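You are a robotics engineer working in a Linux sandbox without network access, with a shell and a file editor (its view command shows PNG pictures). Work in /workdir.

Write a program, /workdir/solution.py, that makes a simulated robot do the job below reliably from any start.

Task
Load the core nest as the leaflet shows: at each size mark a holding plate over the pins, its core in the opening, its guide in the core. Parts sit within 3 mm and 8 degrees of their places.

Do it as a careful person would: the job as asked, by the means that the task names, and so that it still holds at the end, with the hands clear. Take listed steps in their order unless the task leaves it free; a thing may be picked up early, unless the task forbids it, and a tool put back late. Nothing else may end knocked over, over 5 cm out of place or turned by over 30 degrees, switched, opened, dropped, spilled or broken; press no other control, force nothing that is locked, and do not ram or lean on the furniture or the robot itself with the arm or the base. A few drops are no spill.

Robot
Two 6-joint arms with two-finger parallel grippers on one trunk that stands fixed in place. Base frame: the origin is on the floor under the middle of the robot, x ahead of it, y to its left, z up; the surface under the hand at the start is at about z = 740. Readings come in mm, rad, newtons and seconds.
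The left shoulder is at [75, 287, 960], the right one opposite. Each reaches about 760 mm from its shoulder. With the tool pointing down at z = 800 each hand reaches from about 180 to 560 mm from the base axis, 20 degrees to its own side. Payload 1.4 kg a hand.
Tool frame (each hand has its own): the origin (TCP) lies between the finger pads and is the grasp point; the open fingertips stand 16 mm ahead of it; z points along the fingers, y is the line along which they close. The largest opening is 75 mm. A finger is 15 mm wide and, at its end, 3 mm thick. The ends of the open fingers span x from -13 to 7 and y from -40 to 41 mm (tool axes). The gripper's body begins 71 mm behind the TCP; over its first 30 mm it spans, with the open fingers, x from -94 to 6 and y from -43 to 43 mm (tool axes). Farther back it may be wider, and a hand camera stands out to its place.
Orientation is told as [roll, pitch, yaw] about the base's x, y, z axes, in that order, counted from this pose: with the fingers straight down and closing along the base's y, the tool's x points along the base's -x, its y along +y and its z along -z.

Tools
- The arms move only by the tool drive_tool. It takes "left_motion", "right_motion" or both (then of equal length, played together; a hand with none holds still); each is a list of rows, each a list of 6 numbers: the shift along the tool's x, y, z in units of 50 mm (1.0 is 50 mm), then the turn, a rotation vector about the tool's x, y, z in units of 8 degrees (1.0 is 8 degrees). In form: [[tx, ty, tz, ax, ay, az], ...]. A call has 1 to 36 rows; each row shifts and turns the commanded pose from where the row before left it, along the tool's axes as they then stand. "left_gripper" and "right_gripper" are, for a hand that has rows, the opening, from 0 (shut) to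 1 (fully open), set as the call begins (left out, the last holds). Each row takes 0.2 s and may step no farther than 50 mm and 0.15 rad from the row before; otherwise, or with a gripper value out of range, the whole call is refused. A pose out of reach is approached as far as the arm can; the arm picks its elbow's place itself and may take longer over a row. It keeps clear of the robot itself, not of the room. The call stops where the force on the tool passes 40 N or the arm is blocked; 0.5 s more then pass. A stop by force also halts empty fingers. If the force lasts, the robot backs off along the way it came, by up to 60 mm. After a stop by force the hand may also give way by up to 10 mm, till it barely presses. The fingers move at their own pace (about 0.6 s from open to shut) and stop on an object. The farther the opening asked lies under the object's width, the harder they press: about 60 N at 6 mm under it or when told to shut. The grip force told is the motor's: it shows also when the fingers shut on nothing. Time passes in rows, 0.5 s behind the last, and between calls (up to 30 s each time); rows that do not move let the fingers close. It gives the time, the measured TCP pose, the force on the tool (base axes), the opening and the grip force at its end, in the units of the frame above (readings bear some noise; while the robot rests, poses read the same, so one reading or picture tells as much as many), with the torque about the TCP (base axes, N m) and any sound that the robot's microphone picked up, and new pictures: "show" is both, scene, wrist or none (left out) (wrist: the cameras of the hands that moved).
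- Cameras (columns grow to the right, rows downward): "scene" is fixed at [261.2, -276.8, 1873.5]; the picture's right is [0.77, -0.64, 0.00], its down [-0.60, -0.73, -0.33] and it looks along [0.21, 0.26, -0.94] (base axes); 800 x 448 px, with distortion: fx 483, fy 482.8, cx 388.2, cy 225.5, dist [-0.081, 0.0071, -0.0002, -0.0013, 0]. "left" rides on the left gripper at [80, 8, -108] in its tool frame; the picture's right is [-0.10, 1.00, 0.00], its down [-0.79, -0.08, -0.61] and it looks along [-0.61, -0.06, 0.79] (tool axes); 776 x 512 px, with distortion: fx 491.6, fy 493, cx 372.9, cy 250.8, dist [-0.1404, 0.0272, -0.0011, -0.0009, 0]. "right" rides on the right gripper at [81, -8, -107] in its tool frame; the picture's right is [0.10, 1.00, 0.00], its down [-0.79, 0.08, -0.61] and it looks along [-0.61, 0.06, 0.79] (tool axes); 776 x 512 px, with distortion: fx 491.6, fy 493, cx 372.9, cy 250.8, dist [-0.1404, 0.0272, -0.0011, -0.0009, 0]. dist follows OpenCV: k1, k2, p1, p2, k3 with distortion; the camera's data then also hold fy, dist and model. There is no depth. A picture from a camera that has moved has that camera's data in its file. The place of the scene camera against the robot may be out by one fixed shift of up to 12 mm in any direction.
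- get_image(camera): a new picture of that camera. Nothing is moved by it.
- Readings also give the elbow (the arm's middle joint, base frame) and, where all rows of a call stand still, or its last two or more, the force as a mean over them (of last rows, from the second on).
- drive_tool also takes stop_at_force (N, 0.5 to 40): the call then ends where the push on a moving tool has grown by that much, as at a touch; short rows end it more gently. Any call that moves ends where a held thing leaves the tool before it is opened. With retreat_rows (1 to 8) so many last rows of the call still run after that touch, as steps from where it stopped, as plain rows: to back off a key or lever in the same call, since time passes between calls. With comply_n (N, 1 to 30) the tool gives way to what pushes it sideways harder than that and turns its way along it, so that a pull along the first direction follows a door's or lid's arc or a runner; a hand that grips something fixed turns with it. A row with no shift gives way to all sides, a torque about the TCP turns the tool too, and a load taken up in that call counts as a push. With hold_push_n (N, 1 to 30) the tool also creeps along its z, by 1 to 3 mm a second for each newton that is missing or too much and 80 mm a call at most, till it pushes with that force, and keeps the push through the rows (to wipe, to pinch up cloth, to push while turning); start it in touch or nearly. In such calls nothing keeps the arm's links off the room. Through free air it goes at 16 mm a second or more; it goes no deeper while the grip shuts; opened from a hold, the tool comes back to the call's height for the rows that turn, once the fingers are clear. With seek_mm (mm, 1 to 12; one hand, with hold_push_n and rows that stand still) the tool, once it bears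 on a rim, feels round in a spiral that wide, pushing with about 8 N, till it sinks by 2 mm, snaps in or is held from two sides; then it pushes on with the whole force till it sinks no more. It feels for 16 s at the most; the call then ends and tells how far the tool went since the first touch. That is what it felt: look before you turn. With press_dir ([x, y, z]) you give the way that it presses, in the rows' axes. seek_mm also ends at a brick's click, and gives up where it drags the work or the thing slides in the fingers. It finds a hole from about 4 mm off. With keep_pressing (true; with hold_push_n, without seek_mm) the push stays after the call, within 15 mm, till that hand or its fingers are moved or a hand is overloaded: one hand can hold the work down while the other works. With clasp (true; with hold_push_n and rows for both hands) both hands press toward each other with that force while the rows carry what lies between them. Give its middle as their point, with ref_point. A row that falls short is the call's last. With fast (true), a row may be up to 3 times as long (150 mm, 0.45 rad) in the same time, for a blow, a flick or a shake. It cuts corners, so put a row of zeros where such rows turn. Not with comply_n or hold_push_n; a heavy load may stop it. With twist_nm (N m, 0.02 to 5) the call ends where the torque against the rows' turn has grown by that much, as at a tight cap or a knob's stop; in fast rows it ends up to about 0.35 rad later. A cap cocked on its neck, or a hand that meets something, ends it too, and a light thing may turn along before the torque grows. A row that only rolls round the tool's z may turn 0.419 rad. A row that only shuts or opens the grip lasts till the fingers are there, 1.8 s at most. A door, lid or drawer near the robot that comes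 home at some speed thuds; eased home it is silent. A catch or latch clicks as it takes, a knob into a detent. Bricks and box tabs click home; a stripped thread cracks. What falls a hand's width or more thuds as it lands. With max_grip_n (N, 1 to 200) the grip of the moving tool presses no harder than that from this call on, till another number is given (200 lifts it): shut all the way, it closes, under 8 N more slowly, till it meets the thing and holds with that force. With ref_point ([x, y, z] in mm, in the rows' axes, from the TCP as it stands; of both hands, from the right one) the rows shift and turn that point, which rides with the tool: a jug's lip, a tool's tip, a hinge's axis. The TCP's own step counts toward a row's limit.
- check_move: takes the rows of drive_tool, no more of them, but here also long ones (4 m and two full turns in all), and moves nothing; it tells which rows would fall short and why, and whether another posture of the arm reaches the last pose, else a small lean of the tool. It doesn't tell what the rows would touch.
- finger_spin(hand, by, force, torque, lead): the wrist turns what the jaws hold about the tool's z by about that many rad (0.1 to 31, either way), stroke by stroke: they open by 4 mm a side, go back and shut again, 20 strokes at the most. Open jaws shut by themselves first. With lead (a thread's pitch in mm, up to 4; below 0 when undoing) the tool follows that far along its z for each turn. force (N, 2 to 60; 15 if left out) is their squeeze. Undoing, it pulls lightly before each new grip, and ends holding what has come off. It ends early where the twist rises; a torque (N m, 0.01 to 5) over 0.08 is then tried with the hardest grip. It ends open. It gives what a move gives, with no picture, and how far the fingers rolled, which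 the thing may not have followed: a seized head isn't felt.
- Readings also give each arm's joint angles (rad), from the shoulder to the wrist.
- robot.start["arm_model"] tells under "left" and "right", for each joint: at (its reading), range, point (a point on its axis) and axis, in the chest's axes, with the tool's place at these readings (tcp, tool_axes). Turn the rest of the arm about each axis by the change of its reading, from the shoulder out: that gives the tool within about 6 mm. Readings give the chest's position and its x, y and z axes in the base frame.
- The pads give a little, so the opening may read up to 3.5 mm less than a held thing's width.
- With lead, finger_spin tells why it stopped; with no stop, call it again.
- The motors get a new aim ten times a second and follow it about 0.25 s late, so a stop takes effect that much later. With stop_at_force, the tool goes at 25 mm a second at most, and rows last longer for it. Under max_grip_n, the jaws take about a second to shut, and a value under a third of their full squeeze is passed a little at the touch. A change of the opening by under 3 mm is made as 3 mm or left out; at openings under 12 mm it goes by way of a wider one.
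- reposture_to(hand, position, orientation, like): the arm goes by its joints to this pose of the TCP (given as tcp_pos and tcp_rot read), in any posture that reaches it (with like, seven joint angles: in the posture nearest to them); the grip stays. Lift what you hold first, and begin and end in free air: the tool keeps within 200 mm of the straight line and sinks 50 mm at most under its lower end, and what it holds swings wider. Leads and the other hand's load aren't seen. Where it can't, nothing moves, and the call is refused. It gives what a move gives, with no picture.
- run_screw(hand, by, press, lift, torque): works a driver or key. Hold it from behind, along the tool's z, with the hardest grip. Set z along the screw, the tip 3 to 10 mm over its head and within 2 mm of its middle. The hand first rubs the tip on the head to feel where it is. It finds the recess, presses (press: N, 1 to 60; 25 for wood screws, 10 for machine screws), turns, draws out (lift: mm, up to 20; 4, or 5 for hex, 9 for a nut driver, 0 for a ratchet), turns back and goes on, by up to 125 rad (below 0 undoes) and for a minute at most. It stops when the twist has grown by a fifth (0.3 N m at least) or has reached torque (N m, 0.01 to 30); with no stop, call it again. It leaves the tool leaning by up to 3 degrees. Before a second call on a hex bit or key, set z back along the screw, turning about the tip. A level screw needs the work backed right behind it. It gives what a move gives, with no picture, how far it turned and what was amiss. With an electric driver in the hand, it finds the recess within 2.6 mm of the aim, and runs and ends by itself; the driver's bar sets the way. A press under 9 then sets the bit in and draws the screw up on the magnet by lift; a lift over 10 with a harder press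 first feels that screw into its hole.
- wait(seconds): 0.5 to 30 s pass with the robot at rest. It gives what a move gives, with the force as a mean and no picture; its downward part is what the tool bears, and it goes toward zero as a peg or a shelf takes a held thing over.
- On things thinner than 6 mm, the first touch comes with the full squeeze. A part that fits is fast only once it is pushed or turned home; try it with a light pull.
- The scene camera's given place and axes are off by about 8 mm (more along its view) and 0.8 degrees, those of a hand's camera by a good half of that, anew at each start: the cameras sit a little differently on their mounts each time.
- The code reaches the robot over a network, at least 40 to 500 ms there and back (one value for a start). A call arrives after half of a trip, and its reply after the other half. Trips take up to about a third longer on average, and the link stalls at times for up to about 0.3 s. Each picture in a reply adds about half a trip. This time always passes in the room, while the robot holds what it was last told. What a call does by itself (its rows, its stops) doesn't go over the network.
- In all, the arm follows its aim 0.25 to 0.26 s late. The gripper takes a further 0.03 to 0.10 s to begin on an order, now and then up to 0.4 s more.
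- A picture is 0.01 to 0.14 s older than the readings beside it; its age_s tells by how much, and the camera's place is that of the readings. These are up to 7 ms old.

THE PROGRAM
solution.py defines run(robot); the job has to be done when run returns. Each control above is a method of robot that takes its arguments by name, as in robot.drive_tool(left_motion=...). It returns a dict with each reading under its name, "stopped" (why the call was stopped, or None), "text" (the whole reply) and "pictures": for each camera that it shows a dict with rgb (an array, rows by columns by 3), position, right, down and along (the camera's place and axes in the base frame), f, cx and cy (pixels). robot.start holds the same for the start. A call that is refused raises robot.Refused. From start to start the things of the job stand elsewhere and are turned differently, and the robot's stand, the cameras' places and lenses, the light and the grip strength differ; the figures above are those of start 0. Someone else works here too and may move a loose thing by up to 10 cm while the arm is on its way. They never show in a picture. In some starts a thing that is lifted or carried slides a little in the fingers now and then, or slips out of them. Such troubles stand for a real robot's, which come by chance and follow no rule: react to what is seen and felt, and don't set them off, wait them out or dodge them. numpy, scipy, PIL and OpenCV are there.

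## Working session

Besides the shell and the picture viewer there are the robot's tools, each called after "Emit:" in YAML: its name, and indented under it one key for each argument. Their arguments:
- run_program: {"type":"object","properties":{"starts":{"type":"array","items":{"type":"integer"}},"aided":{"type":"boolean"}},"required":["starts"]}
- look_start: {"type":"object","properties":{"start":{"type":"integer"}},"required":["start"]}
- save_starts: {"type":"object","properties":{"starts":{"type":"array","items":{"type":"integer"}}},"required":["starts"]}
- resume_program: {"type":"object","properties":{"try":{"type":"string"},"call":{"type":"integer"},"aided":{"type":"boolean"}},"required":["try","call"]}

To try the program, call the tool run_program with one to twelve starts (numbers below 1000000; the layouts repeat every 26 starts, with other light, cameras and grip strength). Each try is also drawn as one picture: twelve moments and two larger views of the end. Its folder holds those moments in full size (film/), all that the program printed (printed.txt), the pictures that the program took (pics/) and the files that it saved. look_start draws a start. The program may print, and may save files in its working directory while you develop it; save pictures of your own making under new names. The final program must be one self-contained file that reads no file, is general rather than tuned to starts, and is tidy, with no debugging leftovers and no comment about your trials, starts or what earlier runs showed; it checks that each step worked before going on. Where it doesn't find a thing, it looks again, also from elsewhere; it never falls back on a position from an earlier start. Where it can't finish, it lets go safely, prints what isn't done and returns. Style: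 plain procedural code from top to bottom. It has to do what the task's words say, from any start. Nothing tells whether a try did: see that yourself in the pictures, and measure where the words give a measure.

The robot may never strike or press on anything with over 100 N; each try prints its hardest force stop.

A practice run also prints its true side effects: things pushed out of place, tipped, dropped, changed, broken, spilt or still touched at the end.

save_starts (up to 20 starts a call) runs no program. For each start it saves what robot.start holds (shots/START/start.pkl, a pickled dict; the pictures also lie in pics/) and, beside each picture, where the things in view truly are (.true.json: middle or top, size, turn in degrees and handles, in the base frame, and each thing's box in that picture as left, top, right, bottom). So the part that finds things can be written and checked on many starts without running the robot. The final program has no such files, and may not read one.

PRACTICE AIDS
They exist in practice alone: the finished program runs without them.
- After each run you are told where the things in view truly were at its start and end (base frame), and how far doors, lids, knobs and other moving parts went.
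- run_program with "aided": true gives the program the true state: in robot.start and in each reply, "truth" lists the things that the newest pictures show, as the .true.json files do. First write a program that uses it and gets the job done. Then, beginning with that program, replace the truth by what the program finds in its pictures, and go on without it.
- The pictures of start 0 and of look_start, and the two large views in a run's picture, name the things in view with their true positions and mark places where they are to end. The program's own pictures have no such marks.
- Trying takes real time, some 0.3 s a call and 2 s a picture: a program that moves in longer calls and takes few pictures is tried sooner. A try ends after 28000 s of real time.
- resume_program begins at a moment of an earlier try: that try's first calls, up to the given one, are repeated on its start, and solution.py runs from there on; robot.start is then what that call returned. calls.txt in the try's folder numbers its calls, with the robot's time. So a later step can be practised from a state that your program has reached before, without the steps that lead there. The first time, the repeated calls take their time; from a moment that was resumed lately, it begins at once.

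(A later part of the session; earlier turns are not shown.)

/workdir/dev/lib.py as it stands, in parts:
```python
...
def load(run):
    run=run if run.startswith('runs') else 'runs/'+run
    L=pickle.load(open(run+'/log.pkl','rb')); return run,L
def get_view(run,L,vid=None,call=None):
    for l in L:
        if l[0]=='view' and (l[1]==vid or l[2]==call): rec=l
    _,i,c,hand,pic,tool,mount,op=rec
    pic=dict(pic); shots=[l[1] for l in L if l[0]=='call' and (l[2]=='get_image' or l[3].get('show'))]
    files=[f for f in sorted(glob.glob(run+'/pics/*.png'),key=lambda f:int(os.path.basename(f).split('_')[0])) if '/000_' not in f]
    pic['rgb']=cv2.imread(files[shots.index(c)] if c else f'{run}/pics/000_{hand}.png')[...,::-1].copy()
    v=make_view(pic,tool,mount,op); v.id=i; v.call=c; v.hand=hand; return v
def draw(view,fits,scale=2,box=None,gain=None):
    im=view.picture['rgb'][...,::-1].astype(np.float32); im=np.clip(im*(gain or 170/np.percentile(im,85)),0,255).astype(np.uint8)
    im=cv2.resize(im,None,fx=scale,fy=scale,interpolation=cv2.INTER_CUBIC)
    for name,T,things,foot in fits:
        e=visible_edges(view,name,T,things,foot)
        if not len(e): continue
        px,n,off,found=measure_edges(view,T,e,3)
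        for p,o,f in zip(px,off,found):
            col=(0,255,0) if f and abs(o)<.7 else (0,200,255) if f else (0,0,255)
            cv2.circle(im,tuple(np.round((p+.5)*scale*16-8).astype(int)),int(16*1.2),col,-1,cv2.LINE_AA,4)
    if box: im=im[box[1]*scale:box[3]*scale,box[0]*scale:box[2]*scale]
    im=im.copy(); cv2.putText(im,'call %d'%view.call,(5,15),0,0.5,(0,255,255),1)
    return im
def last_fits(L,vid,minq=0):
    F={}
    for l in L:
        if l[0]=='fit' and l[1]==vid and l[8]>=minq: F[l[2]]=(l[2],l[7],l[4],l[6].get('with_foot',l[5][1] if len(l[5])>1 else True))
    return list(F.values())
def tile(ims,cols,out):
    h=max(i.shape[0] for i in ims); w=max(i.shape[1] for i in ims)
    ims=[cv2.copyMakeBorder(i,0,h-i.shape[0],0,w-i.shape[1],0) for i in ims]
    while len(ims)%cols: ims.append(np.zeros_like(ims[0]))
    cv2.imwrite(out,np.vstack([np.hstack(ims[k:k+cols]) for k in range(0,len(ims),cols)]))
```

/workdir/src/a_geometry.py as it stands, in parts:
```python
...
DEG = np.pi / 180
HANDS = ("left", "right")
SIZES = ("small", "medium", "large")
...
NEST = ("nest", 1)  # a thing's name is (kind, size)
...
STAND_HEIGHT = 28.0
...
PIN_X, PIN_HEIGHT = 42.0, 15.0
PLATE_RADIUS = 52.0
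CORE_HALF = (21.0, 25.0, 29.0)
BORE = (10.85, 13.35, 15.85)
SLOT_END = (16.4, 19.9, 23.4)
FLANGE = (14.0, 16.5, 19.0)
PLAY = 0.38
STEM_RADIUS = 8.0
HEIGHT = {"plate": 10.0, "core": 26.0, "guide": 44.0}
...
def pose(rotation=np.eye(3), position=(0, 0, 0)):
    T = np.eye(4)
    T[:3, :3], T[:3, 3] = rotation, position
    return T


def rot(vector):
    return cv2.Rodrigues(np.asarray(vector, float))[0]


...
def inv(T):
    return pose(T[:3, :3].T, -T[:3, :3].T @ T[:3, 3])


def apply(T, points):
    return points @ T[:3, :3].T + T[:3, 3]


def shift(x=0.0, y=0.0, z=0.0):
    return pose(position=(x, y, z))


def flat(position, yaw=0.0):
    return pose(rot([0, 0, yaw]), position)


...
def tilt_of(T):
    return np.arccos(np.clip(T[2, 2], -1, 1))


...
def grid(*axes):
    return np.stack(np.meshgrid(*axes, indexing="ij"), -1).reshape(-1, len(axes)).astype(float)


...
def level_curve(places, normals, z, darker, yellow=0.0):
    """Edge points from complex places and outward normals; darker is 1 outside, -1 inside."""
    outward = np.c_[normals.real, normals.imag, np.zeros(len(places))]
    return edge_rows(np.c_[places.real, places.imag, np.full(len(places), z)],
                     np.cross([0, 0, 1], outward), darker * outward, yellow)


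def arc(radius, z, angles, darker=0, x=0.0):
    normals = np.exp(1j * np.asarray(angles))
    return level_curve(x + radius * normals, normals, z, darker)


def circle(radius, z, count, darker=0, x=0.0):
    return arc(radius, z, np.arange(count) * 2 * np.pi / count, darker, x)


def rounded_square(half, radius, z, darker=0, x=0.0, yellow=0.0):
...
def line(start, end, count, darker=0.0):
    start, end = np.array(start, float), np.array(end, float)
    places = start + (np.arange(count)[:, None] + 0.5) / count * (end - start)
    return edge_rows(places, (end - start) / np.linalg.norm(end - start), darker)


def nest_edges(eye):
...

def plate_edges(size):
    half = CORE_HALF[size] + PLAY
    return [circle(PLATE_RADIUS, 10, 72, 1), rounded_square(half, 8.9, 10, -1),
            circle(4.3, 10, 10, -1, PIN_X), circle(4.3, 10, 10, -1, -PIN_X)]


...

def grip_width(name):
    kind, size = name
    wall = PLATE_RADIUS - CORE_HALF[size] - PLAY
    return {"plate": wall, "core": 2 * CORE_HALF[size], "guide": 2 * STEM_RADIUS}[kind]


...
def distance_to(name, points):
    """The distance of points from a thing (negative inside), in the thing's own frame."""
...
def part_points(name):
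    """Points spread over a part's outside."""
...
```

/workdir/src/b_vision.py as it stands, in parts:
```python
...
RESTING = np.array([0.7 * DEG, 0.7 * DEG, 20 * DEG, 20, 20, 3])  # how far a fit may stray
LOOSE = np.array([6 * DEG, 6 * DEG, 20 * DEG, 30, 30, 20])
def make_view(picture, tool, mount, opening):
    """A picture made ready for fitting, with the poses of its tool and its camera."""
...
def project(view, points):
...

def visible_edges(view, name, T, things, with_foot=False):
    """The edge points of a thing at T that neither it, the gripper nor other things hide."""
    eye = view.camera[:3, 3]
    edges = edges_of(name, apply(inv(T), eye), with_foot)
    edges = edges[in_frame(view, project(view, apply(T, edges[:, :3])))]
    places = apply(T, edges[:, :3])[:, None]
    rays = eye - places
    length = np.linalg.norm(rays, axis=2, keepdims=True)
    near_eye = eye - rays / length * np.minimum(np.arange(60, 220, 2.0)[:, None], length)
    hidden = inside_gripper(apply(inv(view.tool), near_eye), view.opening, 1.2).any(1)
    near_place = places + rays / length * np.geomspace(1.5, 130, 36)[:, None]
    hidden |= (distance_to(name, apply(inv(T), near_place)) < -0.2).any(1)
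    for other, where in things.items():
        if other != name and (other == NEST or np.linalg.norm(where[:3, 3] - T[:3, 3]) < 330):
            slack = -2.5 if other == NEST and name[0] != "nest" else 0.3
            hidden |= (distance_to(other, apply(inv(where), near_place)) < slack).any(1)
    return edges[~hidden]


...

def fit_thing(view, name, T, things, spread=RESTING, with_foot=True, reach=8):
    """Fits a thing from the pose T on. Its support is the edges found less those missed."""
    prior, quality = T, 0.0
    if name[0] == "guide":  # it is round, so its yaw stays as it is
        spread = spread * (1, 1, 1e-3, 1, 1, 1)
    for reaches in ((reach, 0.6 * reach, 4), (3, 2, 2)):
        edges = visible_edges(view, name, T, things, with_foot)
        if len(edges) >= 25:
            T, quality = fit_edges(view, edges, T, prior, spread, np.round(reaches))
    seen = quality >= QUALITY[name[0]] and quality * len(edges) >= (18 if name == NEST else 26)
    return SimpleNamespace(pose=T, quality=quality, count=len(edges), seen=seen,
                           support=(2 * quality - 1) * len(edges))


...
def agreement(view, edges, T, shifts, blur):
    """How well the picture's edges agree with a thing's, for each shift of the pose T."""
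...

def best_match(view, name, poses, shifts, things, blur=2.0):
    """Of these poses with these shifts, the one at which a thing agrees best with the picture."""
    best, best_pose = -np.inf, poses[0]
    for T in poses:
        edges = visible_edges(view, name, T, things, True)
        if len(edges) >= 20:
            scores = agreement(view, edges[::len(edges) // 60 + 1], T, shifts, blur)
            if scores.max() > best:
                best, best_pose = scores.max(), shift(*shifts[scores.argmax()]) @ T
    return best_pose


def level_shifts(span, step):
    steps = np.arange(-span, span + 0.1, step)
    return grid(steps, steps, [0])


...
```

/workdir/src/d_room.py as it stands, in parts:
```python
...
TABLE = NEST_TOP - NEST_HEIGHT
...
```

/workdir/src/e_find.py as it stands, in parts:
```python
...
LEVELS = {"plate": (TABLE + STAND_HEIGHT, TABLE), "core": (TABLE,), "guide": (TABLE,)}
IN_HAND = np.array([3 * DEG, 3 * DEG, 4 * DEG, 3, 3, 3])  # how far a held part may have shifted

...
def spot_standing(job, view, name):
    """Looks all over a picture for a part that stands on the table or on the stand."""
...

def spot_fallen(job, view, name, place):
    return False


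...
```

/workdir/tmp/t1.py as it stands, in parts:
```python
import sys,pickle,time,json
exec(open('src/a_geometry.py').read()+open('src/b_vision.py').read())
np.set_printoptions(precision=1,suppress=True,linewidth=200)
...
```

```bash
cd /workdir && cat > tmp/sl.py <<'EOF'
exec(open('/workdir/dev/lib.py').read())
for r in sorted(sum([glob.glob('runs/%s_*'%a) for a in sys.argv[1:]],[])):
    try: run,L=load(r)
    except Exception: continue
    grab=None
    for l in L:
        if l[0]!='call': continue
        kw,rep=l[3],l[4]
        for h in HANDS:
            if kw.get(h+'_gripper')==0 and len(kw[h+'_motion'])==3 and not np.any(kw[h+'_motion']): grab=(np.array(rep[h+'_tcp_pos']),rep['time'],rep[h+'_width'])
            if rep.get('stopped') and 'left the tool' in rep['stopped'] and h+'_motion' in kw:
                p=np.array(rep[h+'_tcp_pos']); print(r[5:],l[1],h,'w',grab[2],'from',grab[0],'moved',p-grab[0],'dist %.0f'%np.linalg.norm(p-grab[0]),'t %.1f'%(rep['time']-grab[1]),rep['stopped'][8:18],len(kw[h+'_motion']))
EOF
python3 tmp/sl.py 012 013 014 015 016 019 020
cat > tmp/fs.py <<'EOF'
exec(open('/workdir/dev/lib.py').read())
S=[]
for r in sorted(glob.glob('runs/020_*')):
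    run,L=load(r); calls={l[1]:l for l in L if l[0]=='call'}; cur=None
    for l in L:
        if l[0]=='fallen':
            v=get_view(run,L,vid=l[1]); name=l[2]; tr=calls[v.call][4]['truth']; tr=tr['things'] if isinstance(tr,dict) else tr
            t=[x for x in tr if x['name'].split()[0]==SIZES[name[1]] and x['name'].split()[-1]==name[0]]
            if cur is None or cur['name']!=name: cur=dict(run=r,name=name,place=l[3],things=l[4],seated=l[5],views=[],truth=None); S.append(cur)
            cur['views'].append((v.picture,v.tool,inv(v.tool)@v.camera,v.opening,v.call,t[0] if t else None))
            if t: cur['truth']=t[0]
pickle.dump(S,open('tmp/S.pkl','wb'))
for i,s in enumerate(S):
    t=s['truth']; print(i,s['run'][9:],s['name'],len(s['views']),[v[5] is not None for v in s['views']],s['place'][:2],t and (t['centre'],t['tilt']))
EOF
python3 tmp/fs.py
```

```text
012_start7 129 left w 21.9 from [543.4 258.3 783. ] moved [ 8.6 -2.4 39.9] dist 41 t 3.0 in row 9 ( 9
012_start7 245 right w 49.7 from [ 482.7 -374.   770.3] moved [ 3.7 -0.7 31.8] dist 32 t 1.8 in row 7 ( 7
012_start7 296 right w 57.8 from [ 624.9 -360.4  767.4] moved [-286.7  447.    41.6] dist 533 t 14.6 in row 15  17
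015_start11 77 left w 25.8 from [444.  331.8 785.5] moved [ -54.7 -173.5   27. ] dist 184 t 7.7 in row 24  36
015_start18 194 right w 22.1 from [389.9  -0.8 762.8] moved [122.1 -84.5  81.4] dist 169 t 146.2 in row 5 ( 21
015_start23 56 left w 30.0 from [447.3 407.6 783.6] moved [12.   1.2 36.3] dist 38 t 2.1 in row 9 ( 10
015_start23 218 left w 49.8 from [364.2 -77.4 771.4] moved [63.5 45.8 79.3] dist 111 t 5.4 in row 12  24
016_start15 34 left w 30.0 from [427.  167.7 787.3] moved [15.4 -8.3 40.5] dist 44 t 2.2 in row 8 ( 9
016_start18 152 left w 30.0 from [476.  321.7 782.8] moved [   6.8 -183.6  111.8] dist 215 t 201.5 in row 8 ( 8
019_start1 125 left w 21.8 from [548.6 305.9 783. ] moved [ 6.4 -0.4 38.2] dist 39 t 2.6 in row 9 ( 9
019_start1 161 right w 21.8 from [290.4  -8.3 759.1] moved [ 2.6  3.2 71. ] dist 71 t 4.6 in row 5 ( 17
019_start1 296 right w 57.7 from [ 626.5 -332.5  775.1] moved [  9.4   0.3 140.9] dist 141 t 6.7 in row 11  36
019_start1 312 right w 57.7 from [ 635.8 -338.4  774.2] moved [ 13.9  -4.5 115. ] dist 116 t 5.8 in row 6 ( 36
019_start1 368 right w 14.4 from [ 426.7 -515.2  782.7] moved [-100.3  550.9   29.3] dist 561 t 11.0 in row 36  36
019_start16 157 right w 41.9 from [ 583.  -416.6  770.1] moved [-19.  116.1  96.1] dist 152 t 6.6 in row 15  36
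019_start19 153 left w 22.1 from [658.3 310.1 778.4] moved [ 9.8  0.9 93.7] dist 94 t 5.7 in row 6 ( 36
019_start19 170 left w 22.1 from [659.5 375.  777.7] moved [-155.3 -413.7  194.6] dist 483 t 10.3 in row 33  36
019_start24 54 left w 30.0 from [426.3 276.3 781.8] moved [ 35.4 -59.1  62.4] dist 93 t 6.7 in row 7 ( 15
019_start24 175 right w 22.0 from [279.2  32.2 758. ] moved [ 41.7 -23.2  74.3] dist 88 t 6.1 in row 8 ( 18
020_start28 285 right w 49.9 from [367.8 -87.8 772.1] moved [-1.  -0.7 28.6] dist 29 t 1.8 in row 7 ( 8
020_start28 298 right w 49.9 from [365.5 -89.3 771. ] moved [-1.3 -1.6 29.3] dist 29 t 1.9 in row 7 ( 8
020_start29 121 left w 21.9 from [547.4 361.1 786.5] moved [10.   3.3 42.1] dist 43 t 2.9 in row 10  10
020_start40 146 right w 49.9 from [ 571.4 -289.   768.1] moved [ 9.2 -0.4 34.7] dist 36 t 2.7 in row 8 ( 9
0 start26 ('plate', 1) 3 [True, True, True] [401.1 119.1] ([374.0, 135.0, 745.0], 0)
1 start26 ('core', 1) 3 [True, True, True] [443.2  63.7] ([396.0, 66.0, 759.0], 167)
2 start26 ('guide', 0) 3 [True, True, True] [ 476.2 -165.8] ([518.0, -139.0, 796.0], 79)
3 start26 ('guide', 1) 3 [True, True, True] [458.5 -14.8] ([496.0, -46.0, 804.0], 0)
4 start26 ('guide', 2) 3 [True, True, True] [449.5 123.6] ([412.0, 139.0, 772.0], 0)
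5 start27 ('plate', 1) 3 [True, True, True] [390.7   8.9] ([376.0, -2.0, 745.0], 0)
6 start27 ('core', 0) 3 [True, True, True] [504.5 -71.7] ([673.0, -104.0, 761.0], 90)
7 start27 ('core', 1) 3 [True, True, True] [427.5 -85.9] ([403.0, -78.0, 765.0], 90)
8 start27 ('guide', 0) 3 [True, True, True] [ 508.2 -182.9] ([644.0, -434.0, 762.0], 0)
9 start27 ('guide', 1) 3 [True, True, True] [465.2  95.1] ([304.0, 166.0, 757.0], 79)
10 start27 ('guide', 2) 3 [True, True, True] [389.1 -89.2] ([434.0, -380.0, 759.0], 79)
11 start28 ('plate', 2) 3 [True, True, True] [502.7 -15.1] ([506.0, -6.0, 797.0], 0)
12 start28 ('core', 0) 3 [True, True, True] [397.4  79. ] ([296.0, 68.0, 761.0], 90)
13 start29 ('plate', 2) 3 [True, True, True] [481.5 -16.8] ([465.0, -10.0, 797.0], 14)
14 start29 ('core', 0) 3 [True, True, True] [ 455.3 -226.4] ([408.0, -276.0, 753.0], 0)
15 start30 ('plate', 0) 3 [True, True, True] [410.1  -6.1] ([379.0, -22.0, 745.0], 0)
16 start30 ('core', 0) 3 [True, True, True] [ 542.2 -161.8] ([523.0, -189.0, 802.0], 25)
17 start30 ('core', 1) 3 [True, True, True] [ 532.8 -190.5] ([559.0, -362.0, 753.0], 180)
18 start30 ('core', 2) 3 [True, True, True] [439.3 -38.1] ([336.0, -92.0, 765.0], 157)
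19 start30 ('guide', 0) 3 [True, True, True] [513.3  25.2] ([489.0, -17.0, 797.0], 77)
20 start30 ('guide', 1) 3 [True, True, True] [439.  -37.3] ([390.0, -36.0, 763.0], 50)
21 start30 ('guide', 2) 3 [True, True, True] [516.9 -96.6] ([545.0, -316.0, 759.0], 79)
22 start31 ('plate', 0) 3 [True, True, True] [ 464.7 -146.9] ([452.0, -132.0, 787.0], 0)
23 start31 ('plate', 2) 3 [True, True, True] [454.9  79.6] ([452.0, 90.0, 787.0], 0)
24 start31 ('core', 0) 3 [True, True, True] [476.2  -8.5] ([472.0, 2.0, 805.0], 0)
25 start31 ('core', 2) 3 [True, True, True] [ 489.  -194.9] ([498.0, -188.0, 801.0], 11)
26 start31 ('guide', 0) 3 [True, True, True] [512.5 -54. ] ([511.0, -24.0, 796.0], 79)
27 start31 ('guide', 1) 3 [True, True, True] [366.1  24.6] ([370.0, -27.0, 757.0], 79)
28 start31 ('guide', 2) 3 [True, True, True] [458.5 -33.4] ([412.0, -63.0, 759.0], 79)
29 start33 ('plate', 2) 3 [True, True, True] [464.9  -1.7] ([372.0, 2.0, 745.0], 0)
30 start33 ('core', 0) 3 [True, True, True] [349.2 -30.5] ([364.0, -15.0, 760.0], 17)
31 start33 ('core', 2) 3 [True, True, True] [378.4 -71.1] ([390.0, -74.0, 759.0], 10)
32 start33 ('guide', 0) 3 [True, True, True] [ 433.5 -125.9] ([447.0, -115.0, 804.0], 0)
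33 start33 ('guide', 1) 3 [True, True, True] [ 466.9 -257.3] ([470.0, -230.0, 804.0], 0)
34 start33 ('guide', 2) 3 [True, True, True] [446.4 -77. ] ([423.0, -32.0, 760.0], 134)
35 start36 ('plate', 2) 3 [True, True, True] [431.8  15.2] ([405.0, 22.0, 768.0], 27)
36 start36 ('core', 1) 3 [True, True, True] [491.   -0.4] ([383.0, 12.0, 761.0], 163)
37 start36 ('core', 2) 3 [True, True, True] [ 451.  -122.9] ([421.0, -196.0, 753.0], 180)
38 start36 ('guide', 0) 3 [True, True, True] [ 355.6 -225.2] ([345.0, -178.0, 754.0], 79)
39 start36 ('guide', 1) 3 [True, True, True] [385.9  25.3] ([171.0, 320.0, 16.0], 114)
40 start36 ('guide', 2) 3 [True, True, True] [ 492.  -115.3] ([596.0, 15.0, 759.0], 79)
41 start39 ('plate', 0) 3 [True, True, True] [442.5 100.8] ([397.0, 110.0, 766.0], 25)
42 start39 ('plate', 1) 3 [True, True, True] [ 422.4 -125.1] ([385.0, -120.0, 750.0], 6)
43 start39 ('core', 0) 3 [True, True, True] [ 313.  -117.9] ([311.0, -113.0, 770.0], 9)
44 start39 ('core', 1) 3 [True, True, True] [ 474.2 -146.4] ([473.0, -291.0, 753.0], 180)
45 start39 ('core', 2) 3 [True, True, True] [455.8 -95.4] ([463.0, -88.0, 795.0], 0)
46 start39 ('guide', 0) 3 [True, True, True] [ 473.4 -155.1] ([408.0, -270.0, 754.0], 80)
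47 start39 ('guide', 1) 3 [True, True, True] [ 517.5 -115.2] ([530.0, -87.0, 799.0], 79)
48 start39 ('guide', 2) 3 [True, True, True] [ 466.1 -189.3] ([726.0, -380.0, 757.0], 120)
49 start40 ('plate', 0) 3 [True, True, True] [483.1 -76.1] ([484.0, -60.0, 795.0], 9)
50 start40 ('plate', 1) 3 [True, True, True] [ 473.1 -151.5] ([478.0, -142.0, 802.0], 17)
51 start40 ('plate', 2) 3 [True, True, True] [434.7  -9.8] ([382.0, -6.0, 745.0], 0)
52 start40 ('core', 0) 3 [True, True, True] [473.7 -42.5] ([469.0, -14.0, 806.0], 9)
53 start40 ('core', 1) 3 [True, True, True] [476.5  63.2] ([456.0, 54.0, 795.0], 0)
54 start40 ('core', 2) 3 [True, True, True] [456.5 -86.4] ([438.0, -70.0, 805.0], 14)
55 start40 ('guide', 0) 3 [True, True, True] [ 457.6 -127.6] ([469.0, -137.0, 804.0], 0)
56 start40 ('guide', 1) 3 [True, True, True] [329.8 -89. ] ([340.0, -121.0, 757.0], 79)
57 start40 ('guide', 2) 3 [True, True, True] [432.  -89.4] ([431.0, -63.0, 831.0], 39)
58 start43 ('plate', 0) 3 [True, True, True] [479.3  71.9] ([468.0, 60.0, 794.0], 14)
59 start43 ('plate', 2) 3 [True, True, True] [521.2   7.1] ([522.0, -5.0, 803.0], 7)
60 start43 ('core', 0) 3 [True, True, True] [ 492.3 -214.9] ([493.0, -257.0, 765.0], 90)
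61 start43 ('core', 1) 3 [True, True, True] [ 439.6 -140.4] ([443.0, -153.0, 795.0], 0)
62 start43 ('core', 2) 3 [True, True, True] [346.3 -19.3] ([349.0, -33.0, 753.0], 0)
63 start43 ('guide', 0) 3 [True, True, True] [ 501.3 -166.8] ([537.0, -107.0, 796.0], 79)
64 start43 ('guide', 1) 3 [True, True, True] [507.2 151.9] ([642.0, -24.0, 757.0], 79)
65 start43 ('guide', 2) 3 [True, True, True] [519.6 -89. ] ([472.0, -114.0, 801.0], 79)
66 start46 ('plate', 0) 3 [True, True, True] [478.9  29.1] ([457.0, 30.0, 791.0], 15)
67 start46 ('plate', 1) 3 [True, True, True] [ 482.6 -105.1] ([491.0, -117.0, 795.0], 9)
68 start46 ('plate', 2) 3 [True, True, True] [513.4 -66.9] ([519.0, -74.0, 806.0], 22)
69 start46 ('core', 0) 3 [True, True, True] [334.4 -29. ] ([341.0, -45.0, 753.0], 0)
70 start46 ('core', 1) 3 [True, True, True] [ 425.9 -110. ] ([408.0, -226.0, 765.0], 90)
71 start46 ('core', 2) 3 [True, True, True] [475.2 -19.7] ([372.0, -111.0, 753.0], 180)
72 start46 ('guide', 0) 3 [True, True, True] [444.4  57.9] ([223.0, 27.0, 754.0], 79)
73 start46 ('guide', 1) 3 [True, True, True] [509.4  70.4] ([502.0, 93.0, 799.0], 79)
74 start46 ('guide', 2) 3 [True, True, True] [429.   29.8] ([260.0, 75.0, 759.0], 79)
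```

```bash
cd /workdir && cat > tmp/fv.py <<'EOF'
exec(open('/workdir/dev/lib.py').read())
S=pickle.load(open('tmp/S.pkl','rb'))
def view_of(s,k):
    pic,tool,mount,op,call,t=s['views'][k]; v=make_view(pic,tool,mount,op); v.call=call; return v
def crop(s,v,fits=(),half=70,scale=2):
    c=project(v,np.array(s['truth']['centre'],float)+s.get('off',0)); c=np.clip(c,half,(776-half,512-half)).astype(int)
    return draw(v,fits,scale,[c[0]-half,c[1]-half,c[0]+half,c[1]+half])
if __name__=='__main__':
    ims=[]
    for i in map(int,sys.argv[1:]):
        for k in range(3):
            v=view_of(S[i],k); v.call=i; ims.append(crop(S[i],v,half=64))
    tile(ims,6,'tmp/a.png')
EOF
python3 tmp/fv.py 6 7 12 60 70 17 2 9 10 21
```

```text
(no output)
```

View /workdir/tmp/a.png

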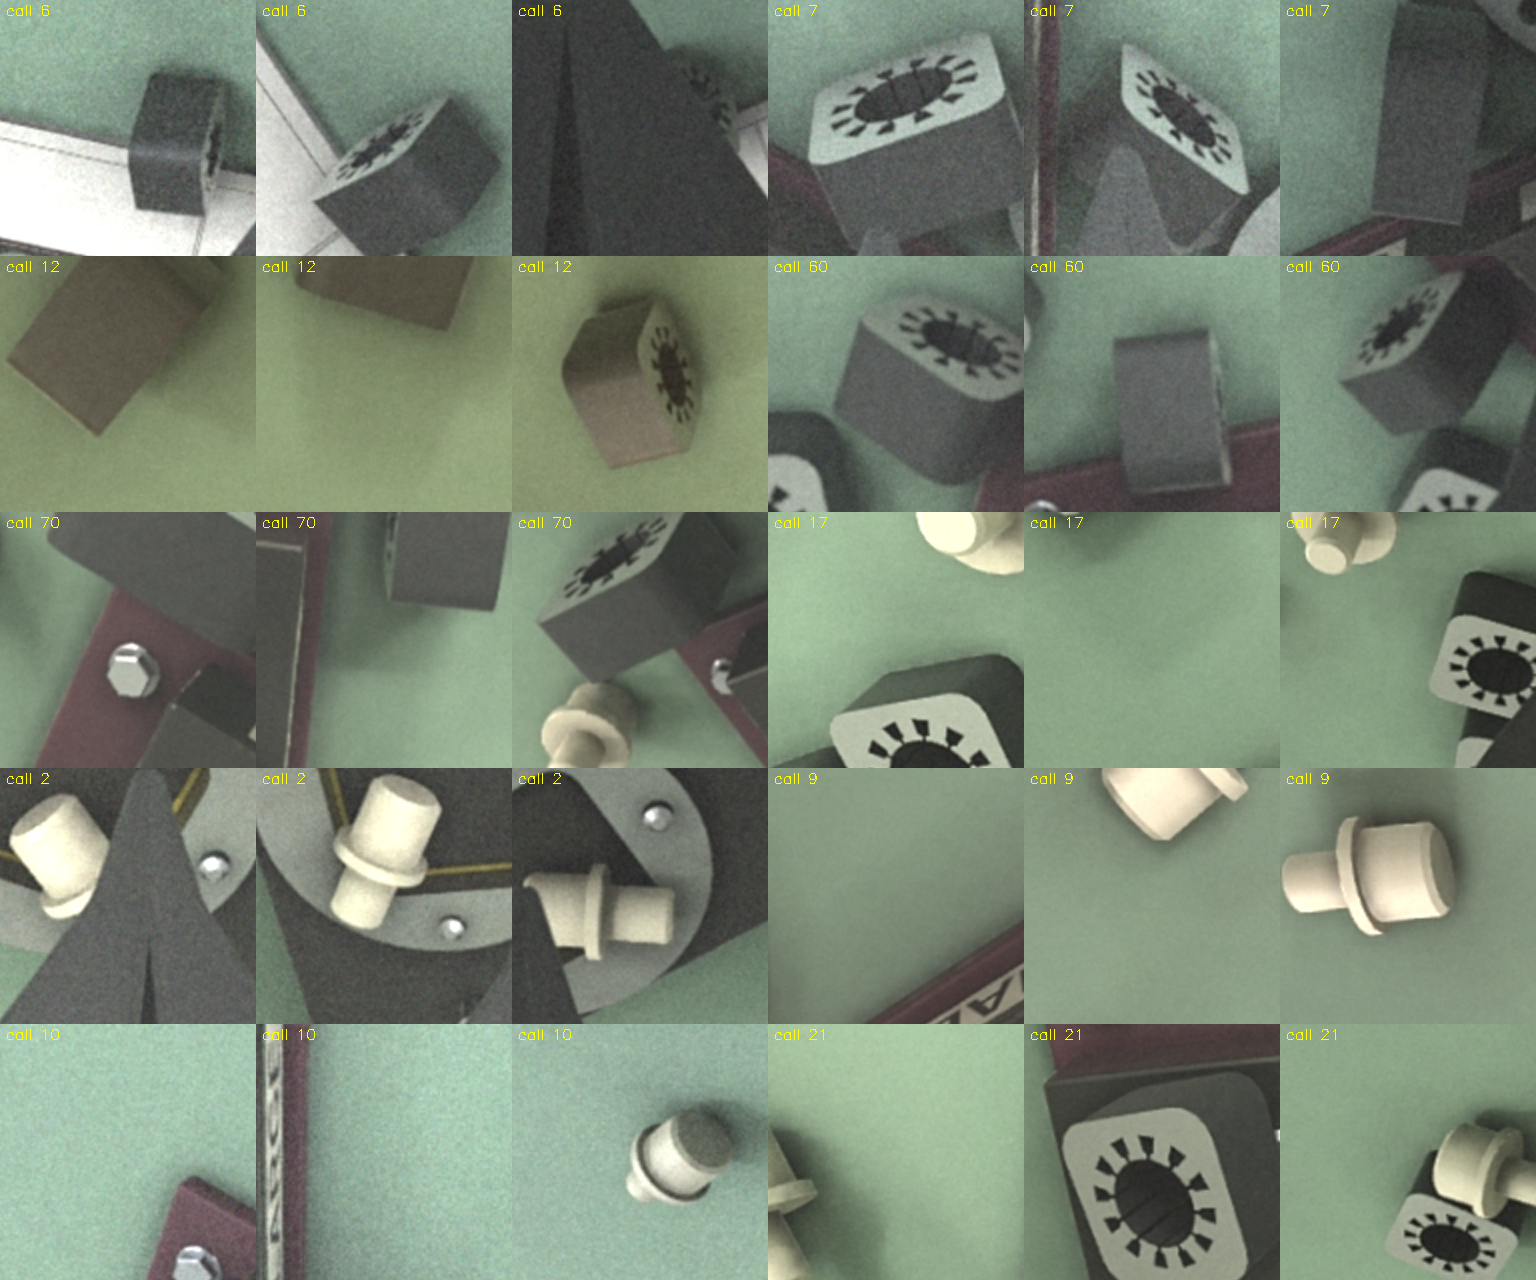

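```bash
cd /workdir && python3 - <<'EOF'
def sub(path, old, new):
    s=open(path).read(); assert s.count(old)==1,(path,old,s.count(old)); open(path,'w').write(s.replace(old,new))
A='src/a_geometry.py'; B='src/b_vision.py'; E='src/e_find.py'
s=open(A).read(); i=s.index('def plate_edges('); j=s.index('def grip_width(')
s=s[:i]+'''def plate_edges(size, eye):
    half = CORE_HALF[size] + PLAY
    return [circle(PLATE_RADIUS, 10, 72, 1), rounded_square(half, 8.9, 10, -1),
            circle(4.3, 10, 10, -1, PIN_X), circle(4.3, 10, 10, -1, -PIN_X),
            circle(PLATE_RADIUS, 0, 48, -1)]


def flanks(centre, radius, eye, low, high, count):
    """The two lines in which a camera sees an upright cylinder end, by their complex normals."""
    toward = eye[0] + 1j * eye[1] - centre
    graze = np.arccos(min(1.0, radius / (abs(toward) + 1e-6)))
    normals = np.exp(1j * (np.angle(toward) + np.array([-graze, graze])))
    return [(normal, line((place.real, place.imag, low), (place.real, place.imag, high), count))
            for normal, place in zip(normals, centre + radius * normals)]


def core_edges(size, eye):
    half, teeth = CORE_HALF[size], np.arange(12) * 30 * DEG
    face = 26 if eye[2] > 13 else 0
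    edges = [rounded_square(half, 8.5, face, 1),
             arc(BORE[size], face, np.r_[teeth - 0.1, teeth + 0.1], -1),
             arc(SLOT_END[size], face, teeth + 15 * DEG, -1)]
    for side in (-1, 1):
        outward = np.exp(1j * (teeth + (15 + 7 * side) * DEG))
        edges.append(level_curve((SLOT_END[size] - 2) * outward, 1j * outward, face, -side))
    edges.append(rounded_square(half, 8.5, 26 - face, -1))
    if sees_side(eye):
        for corner in (1 + 1j) * 1j ** np.arange(4):
            edges += [flank for normal, flank in flanks((half - 8.5) * corner, 8.5, eye, 1, 25, 10)
                      if abs(np.angle(normal / corner)) < 45 * DEG]
    return edges


def guide_edges(size, eye):
    body, angles = BORE[size] - PLAY, np.arange(48) * 7.5 * DEG
    across = eye[0] * np.cos(angles) + eye[1] * np.sin(angles)

    def rim(radius, z, below, above):
        """A corner of the profile, between normals at these slopes, where it is an outline."""
        shows = [(across - radius) * np.cos(slope * DEG) + (eye[2] - z) * np.sin(slope * DEG) > 0
                 for slope in (below, above)]
        return arc(radius, z, angles[shows[0] != shows[1]])

    edges = [rim(body - 2, 0, -90, -45), rim(body, 2, -45, 0), circle(FLANGE[size], 23.5, 48)]
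    if sees_side(eye):
        edges += [rim(FLANGE[size], 20.3, -90, 0), rim(STEM_RADIUS, 42.5, 0, 45)[::2],
                  rim(6.5, 44, 45, 90)[::2]]
    else:
        far = np.arctan2(eye[1], eye[0]) + np.linspace(2.4, 3.9, 6)
        edges.append(arc(6.5, 44, angles[::2] if np.linalg.norm(eye) < 250 else far))
    return edges + [flank for _, flank in flanks(0, body, eye, 3, 19, 9)
                    + flanks(0, STEM_RADIUS, eye, 26, 42, 6)]


def sees_side(eye):
    return eye[2] - 20 < 0.6 * np.hypot(*eye[:2])


def edges_of(name, eye):
    """The edge points of a thing for a camera at eye, all in the thing's own frame."""
    kind, size = name
    shapes = {"plate": plate_edges, "core": core_edges, "guide": guide_edges}
    return np.vstack(nest_edges(eye) if name == NEST else shapes[kind](size, eye))


'''+s[j:]
open(A,'w').write(s)
sub(B,'def visible_edges(view, name, T, things, with_foot=False):','def visible_edges(view, name, T, things, most=1000):')
sub(B,'''    edges = edges_of(name, apply(inv(T), eye), with_foot)
''','''    edges = edges_of(name, apply(inv(T), eye))
    edges = edges[::len(edges) // most + 1]
''')
sub(B,'spread=RESTING, with_foot=True, reach=8)','spread=RESTING, reach=8)')
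sub(B,'visible_edges(view, name, T, things, with_foot)','visible_edges(view, name, T, things)')
s=open(B).read(); i=s.index('def best_match('); j=s.index('def level_shifts(')
s=s[:i]+'''def matches(view, name, poses, shifts, things, blur=2.0, most=120):
    """Each of these poses, shifted to where a thing agrees best with the picture; best first."""
    found = []
    for T in poses:
        edges = visible_edges(view, name, T, things, most)
        scores = agreement(view, edges, T, shifts, blur) if len(edges) >= 10 else np.full(1, -1.0)
        found.append((scores.max(), shift(*shifts[scores.argmax()]) @ T if len(scores) > 1 else T))
    return [T for _, T in sorted(found, key=lambda match: -match[0])]


def best_match(view, name, poses, shifts, things, blur=2.0):
    return matches(view, name, poses, shifts, things, blur)[0]


'''+s[j:]
open(B,'w').write(s)
sub(E,'''def spot_fallen(job, view, name, place):
    return False
''','''def fallen_poses(kind):
    """Ways in which a dropped part may lie, with its middle over the origin."""
    tilts, heights = FALLEN[kind]
    poses = []
    for tilt in tilts:
        headings = range(0, 360, 360 if tilt == 0 else 45 if tilt < 40 else 15)
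        yaws = [0] if kind == "guide" or tilt == 90 else range(0, 90, 18)
        for heading, yaw, height in grid(headings, yaws, heights):
            axes = rot([0, 0, heading * DEG]) @ rot([0, tilt * DEG, 0]) @ rot([0, 0, yaw * DEG])
            poses.append(pose(axes, (0, 0, height)) @ shift(z=-HEIGHT[kind] / 2))
    return poses


def is_plausible(job, view, name, T):
    """Whether a part at T rests on something, and is not a known one of another size."""
    points = apply(T, part_points(name))
    height = points[:, 2].min() - TABLE
    gap = min(distance_to(other, apply(inv(where), points)).min()
              for other, where in job.things.items())
    middle = np.array([0, 0, HEIGHT[name[0]] / 2])
    twins = [project(view, apply(where, middle)) - project(view, apply(T, middle))
             for other, where in job.things.items() if other[0] == name[0]]
    return (height > -8 and gap > -8 and (height < STAND_HEIGHT + 8 or gap < 8)
            and all(np.linalg.norm(twin) > 12 for twin in twins))


def spot_fallen(job, view, name, place):
    """Looks around a place for a part that may lie at any slant and on other things."""
    poses = [shift(*place + tile) @ T for tile in level_shifts(80, 80) for T in fallen_poses(name[0])]
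    fits = []
    for T in matches(view, name, poses, level_shifts(40, 5), {}, 3.5, 60)[:40]:
        T = best_match(view, name, [T], level_shifts(4.5, 1.5), {})
        T = fit_thing(view, name, T, {}, LOOSE).pose
        fits.append(fit_loose(view, name, T, job.things, LOOSE, 5))
    fits = [fit for fit in fits if fit.quality > 0.7 and fit.support > 30
            and is_plausible(job, view, name, fit.pose)]
    if fits:
        job.things[name] = max(fits, key=lambda fit: fit.support).pose
    return bool(fits)
''')
sub(E,'''IN_HAND = ''','''FALLEN = {"plate": ((0, 12, 25), (12, 35, 58)),  # tilts in degrees, heights of the middle
          "core": ((0, 20, 90), (20, 40, 60)),
          "guide": ((0, 45, 79, 120), (18, 40, 62))}
IN_HAND = ''')
sub('dev/lib.py',"e=visible_edges(view,name,T,things,foot)","e=visible_edges(view,name,T,things)")
sub('dev/lib.py',"l[6].get('with_foot',l[5][1] if len(l[5])>1 else True)","True")
EOF
cat > tmp/ff.py <<'EOF'
exec(open('/workdir/tmp/fv.py').read().split("if __name__")[0])
SH={11:-100,15:-100,2:-50,6:-50,7:-50,19:-50,13:50,18:50,10:100,23:100,12:200}
def prep(s):
    i=int(s['run'].split('start')[1])%26; N=s['things'][NEST]
    s['W']=N@inv(flat((502.5+50*(i in(18,19)),-25+SH.get(i,0),782),-90*DEG))
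    s['c']=apply(s['W'],np.array(s['truth']['centre'],float)); s['off']=s['c']-s['truth']['centre']
for s in S: prep(s)
last=[None]; _fl=fit_loose; ALL=[]
def fit_loose(*a,**k):
    f=_fl(*a,**k); ALL.append(f); return f
if __name__=='__main__':
  R={}
  for i in map(int,sys.argv[2:]):
    s=S[i]; name=s['name']; out=[]
    for k in range(3):
        v=view_of(s,k); job=SimpleNamespace(things=dict(s['things']),seated=set(),last_places={name:s['place']}); t=time.time(); ALL.clear()
        how='S' if spot_standing(job,v,name) else 'F' if spot_fallen(job,v,name,s['place']) else '-'
        err=lambda T: np.linalg.norm(apply(T,np.array([0,0,HEIGHT[name[0]]/2]))-s['c'])
        if how!='-':
            T=job.things[name]; f=[f for f in ALL if f.pose is T][0]; out.append('%s%s e%.0f t%.0f q%.2f/%d'%(how,'!!' if err(T)>12 else '',err(T),tilt_of(T)/DEG,f.quality,f.count)); R[i,k]=T
        else:
            near=[f for f in ALL if err(f.pose)<12]; f=max(near,key=lambda f:f.support) if near else None
            out.append('- (%s)'%('%.2f/%d t%.0f'%(f.quality,f.count,tilt_of(f.pose)/DEG) if f else 'none'))
            if f: R[i,k]=f.pose
    print(i,name,'tilt',s['truth']['tilt'],'away %.0f'%np.abs(s['c']-s['place'])[:2].max(),' | '.join(out),'%.0fs'%(time.time()-t),flush=True)
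  pickle.dump(R,open('tmp/R%s.pkl'%sys.argv[1],'wb'))
EOF
export OMP_NUM_THREADS=1 OPENBLAS_NUM_THREADS=1; (timeout 550 python3 tmp/ff.py a 2 6 7 9 11 12 13 > tmp/o1.txt 2>&1 & timeout 550 python3 tmp/ff.py b 16 19 26 35 41 60 70 > tmp/o2.txt 2>&1; wait); cat tmp/o1.txt tmp/o2.txt
```

```text
2 ('guide', 0) tilt 79 away 42 F e7 t82 q1.00/45 | F e4 t80 q1.00/102 | - (0.66/99 t83) 6s
6 ('core', 0) tilt 90 away 169 F e2 t90 q0.72/165 | - (none) | - (none) 6s
7 ('core', 1) tilt 90 away 25 F e4 t90 q0.86/158 | - (none) | - (none) 6s
9 ('guide', 1) tilt 79 away 170 - (none) | - (none) | - (none) 7s
11 ('plate', 2) tilt 0 away 3 F e3 t0 q0.83/126 | F e2 t1 q0.85/143 | - (none) 8s
12 ('core', 0) tilt 90 away 101 - (none) | S!! e504 t0 q0.71/38 | - (none) 7s
13 ('plate', 2) tilt 14 away 13 F e2 t14 q0.94/141 | F e2 t14 q0.85/131 | F e4 t14 q0.83/138 9s
16 ('core', 0) tilt 25 away 2 - (none) | F e4 t25 q0.83/116 | - (none) 6s
19 ('guide', 0) tilt 77 away 20 F e3 t76 q0.94/63 | - (0.89/38 t77) | - (none) 6s
26 ('guide', 0) tilt 79 away 13 - (0.46/52 t119) | - (none) | F!! e30 t48 q0.83/47 6s
35 ('plate', 2) tilt 27 away 24 F e5 t27 q0.90/149 | F e4 t27 q0.92/154 | F e5 t27 q0.89/140 7s
41 ('plate', 0) tilt 25 away 44 F e4 t25 q0.91/140 | F e4 t25 q0.90/165 | F e4 t25 q0.94/155 8s
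60 ('core', 0) tilt 90 away 29 - (none) | - (none) | - (none) 6s
70 ('core', 1) tilt 90 away 104 - (none) | - (none) | - (0.63/165 t89) 6s
```

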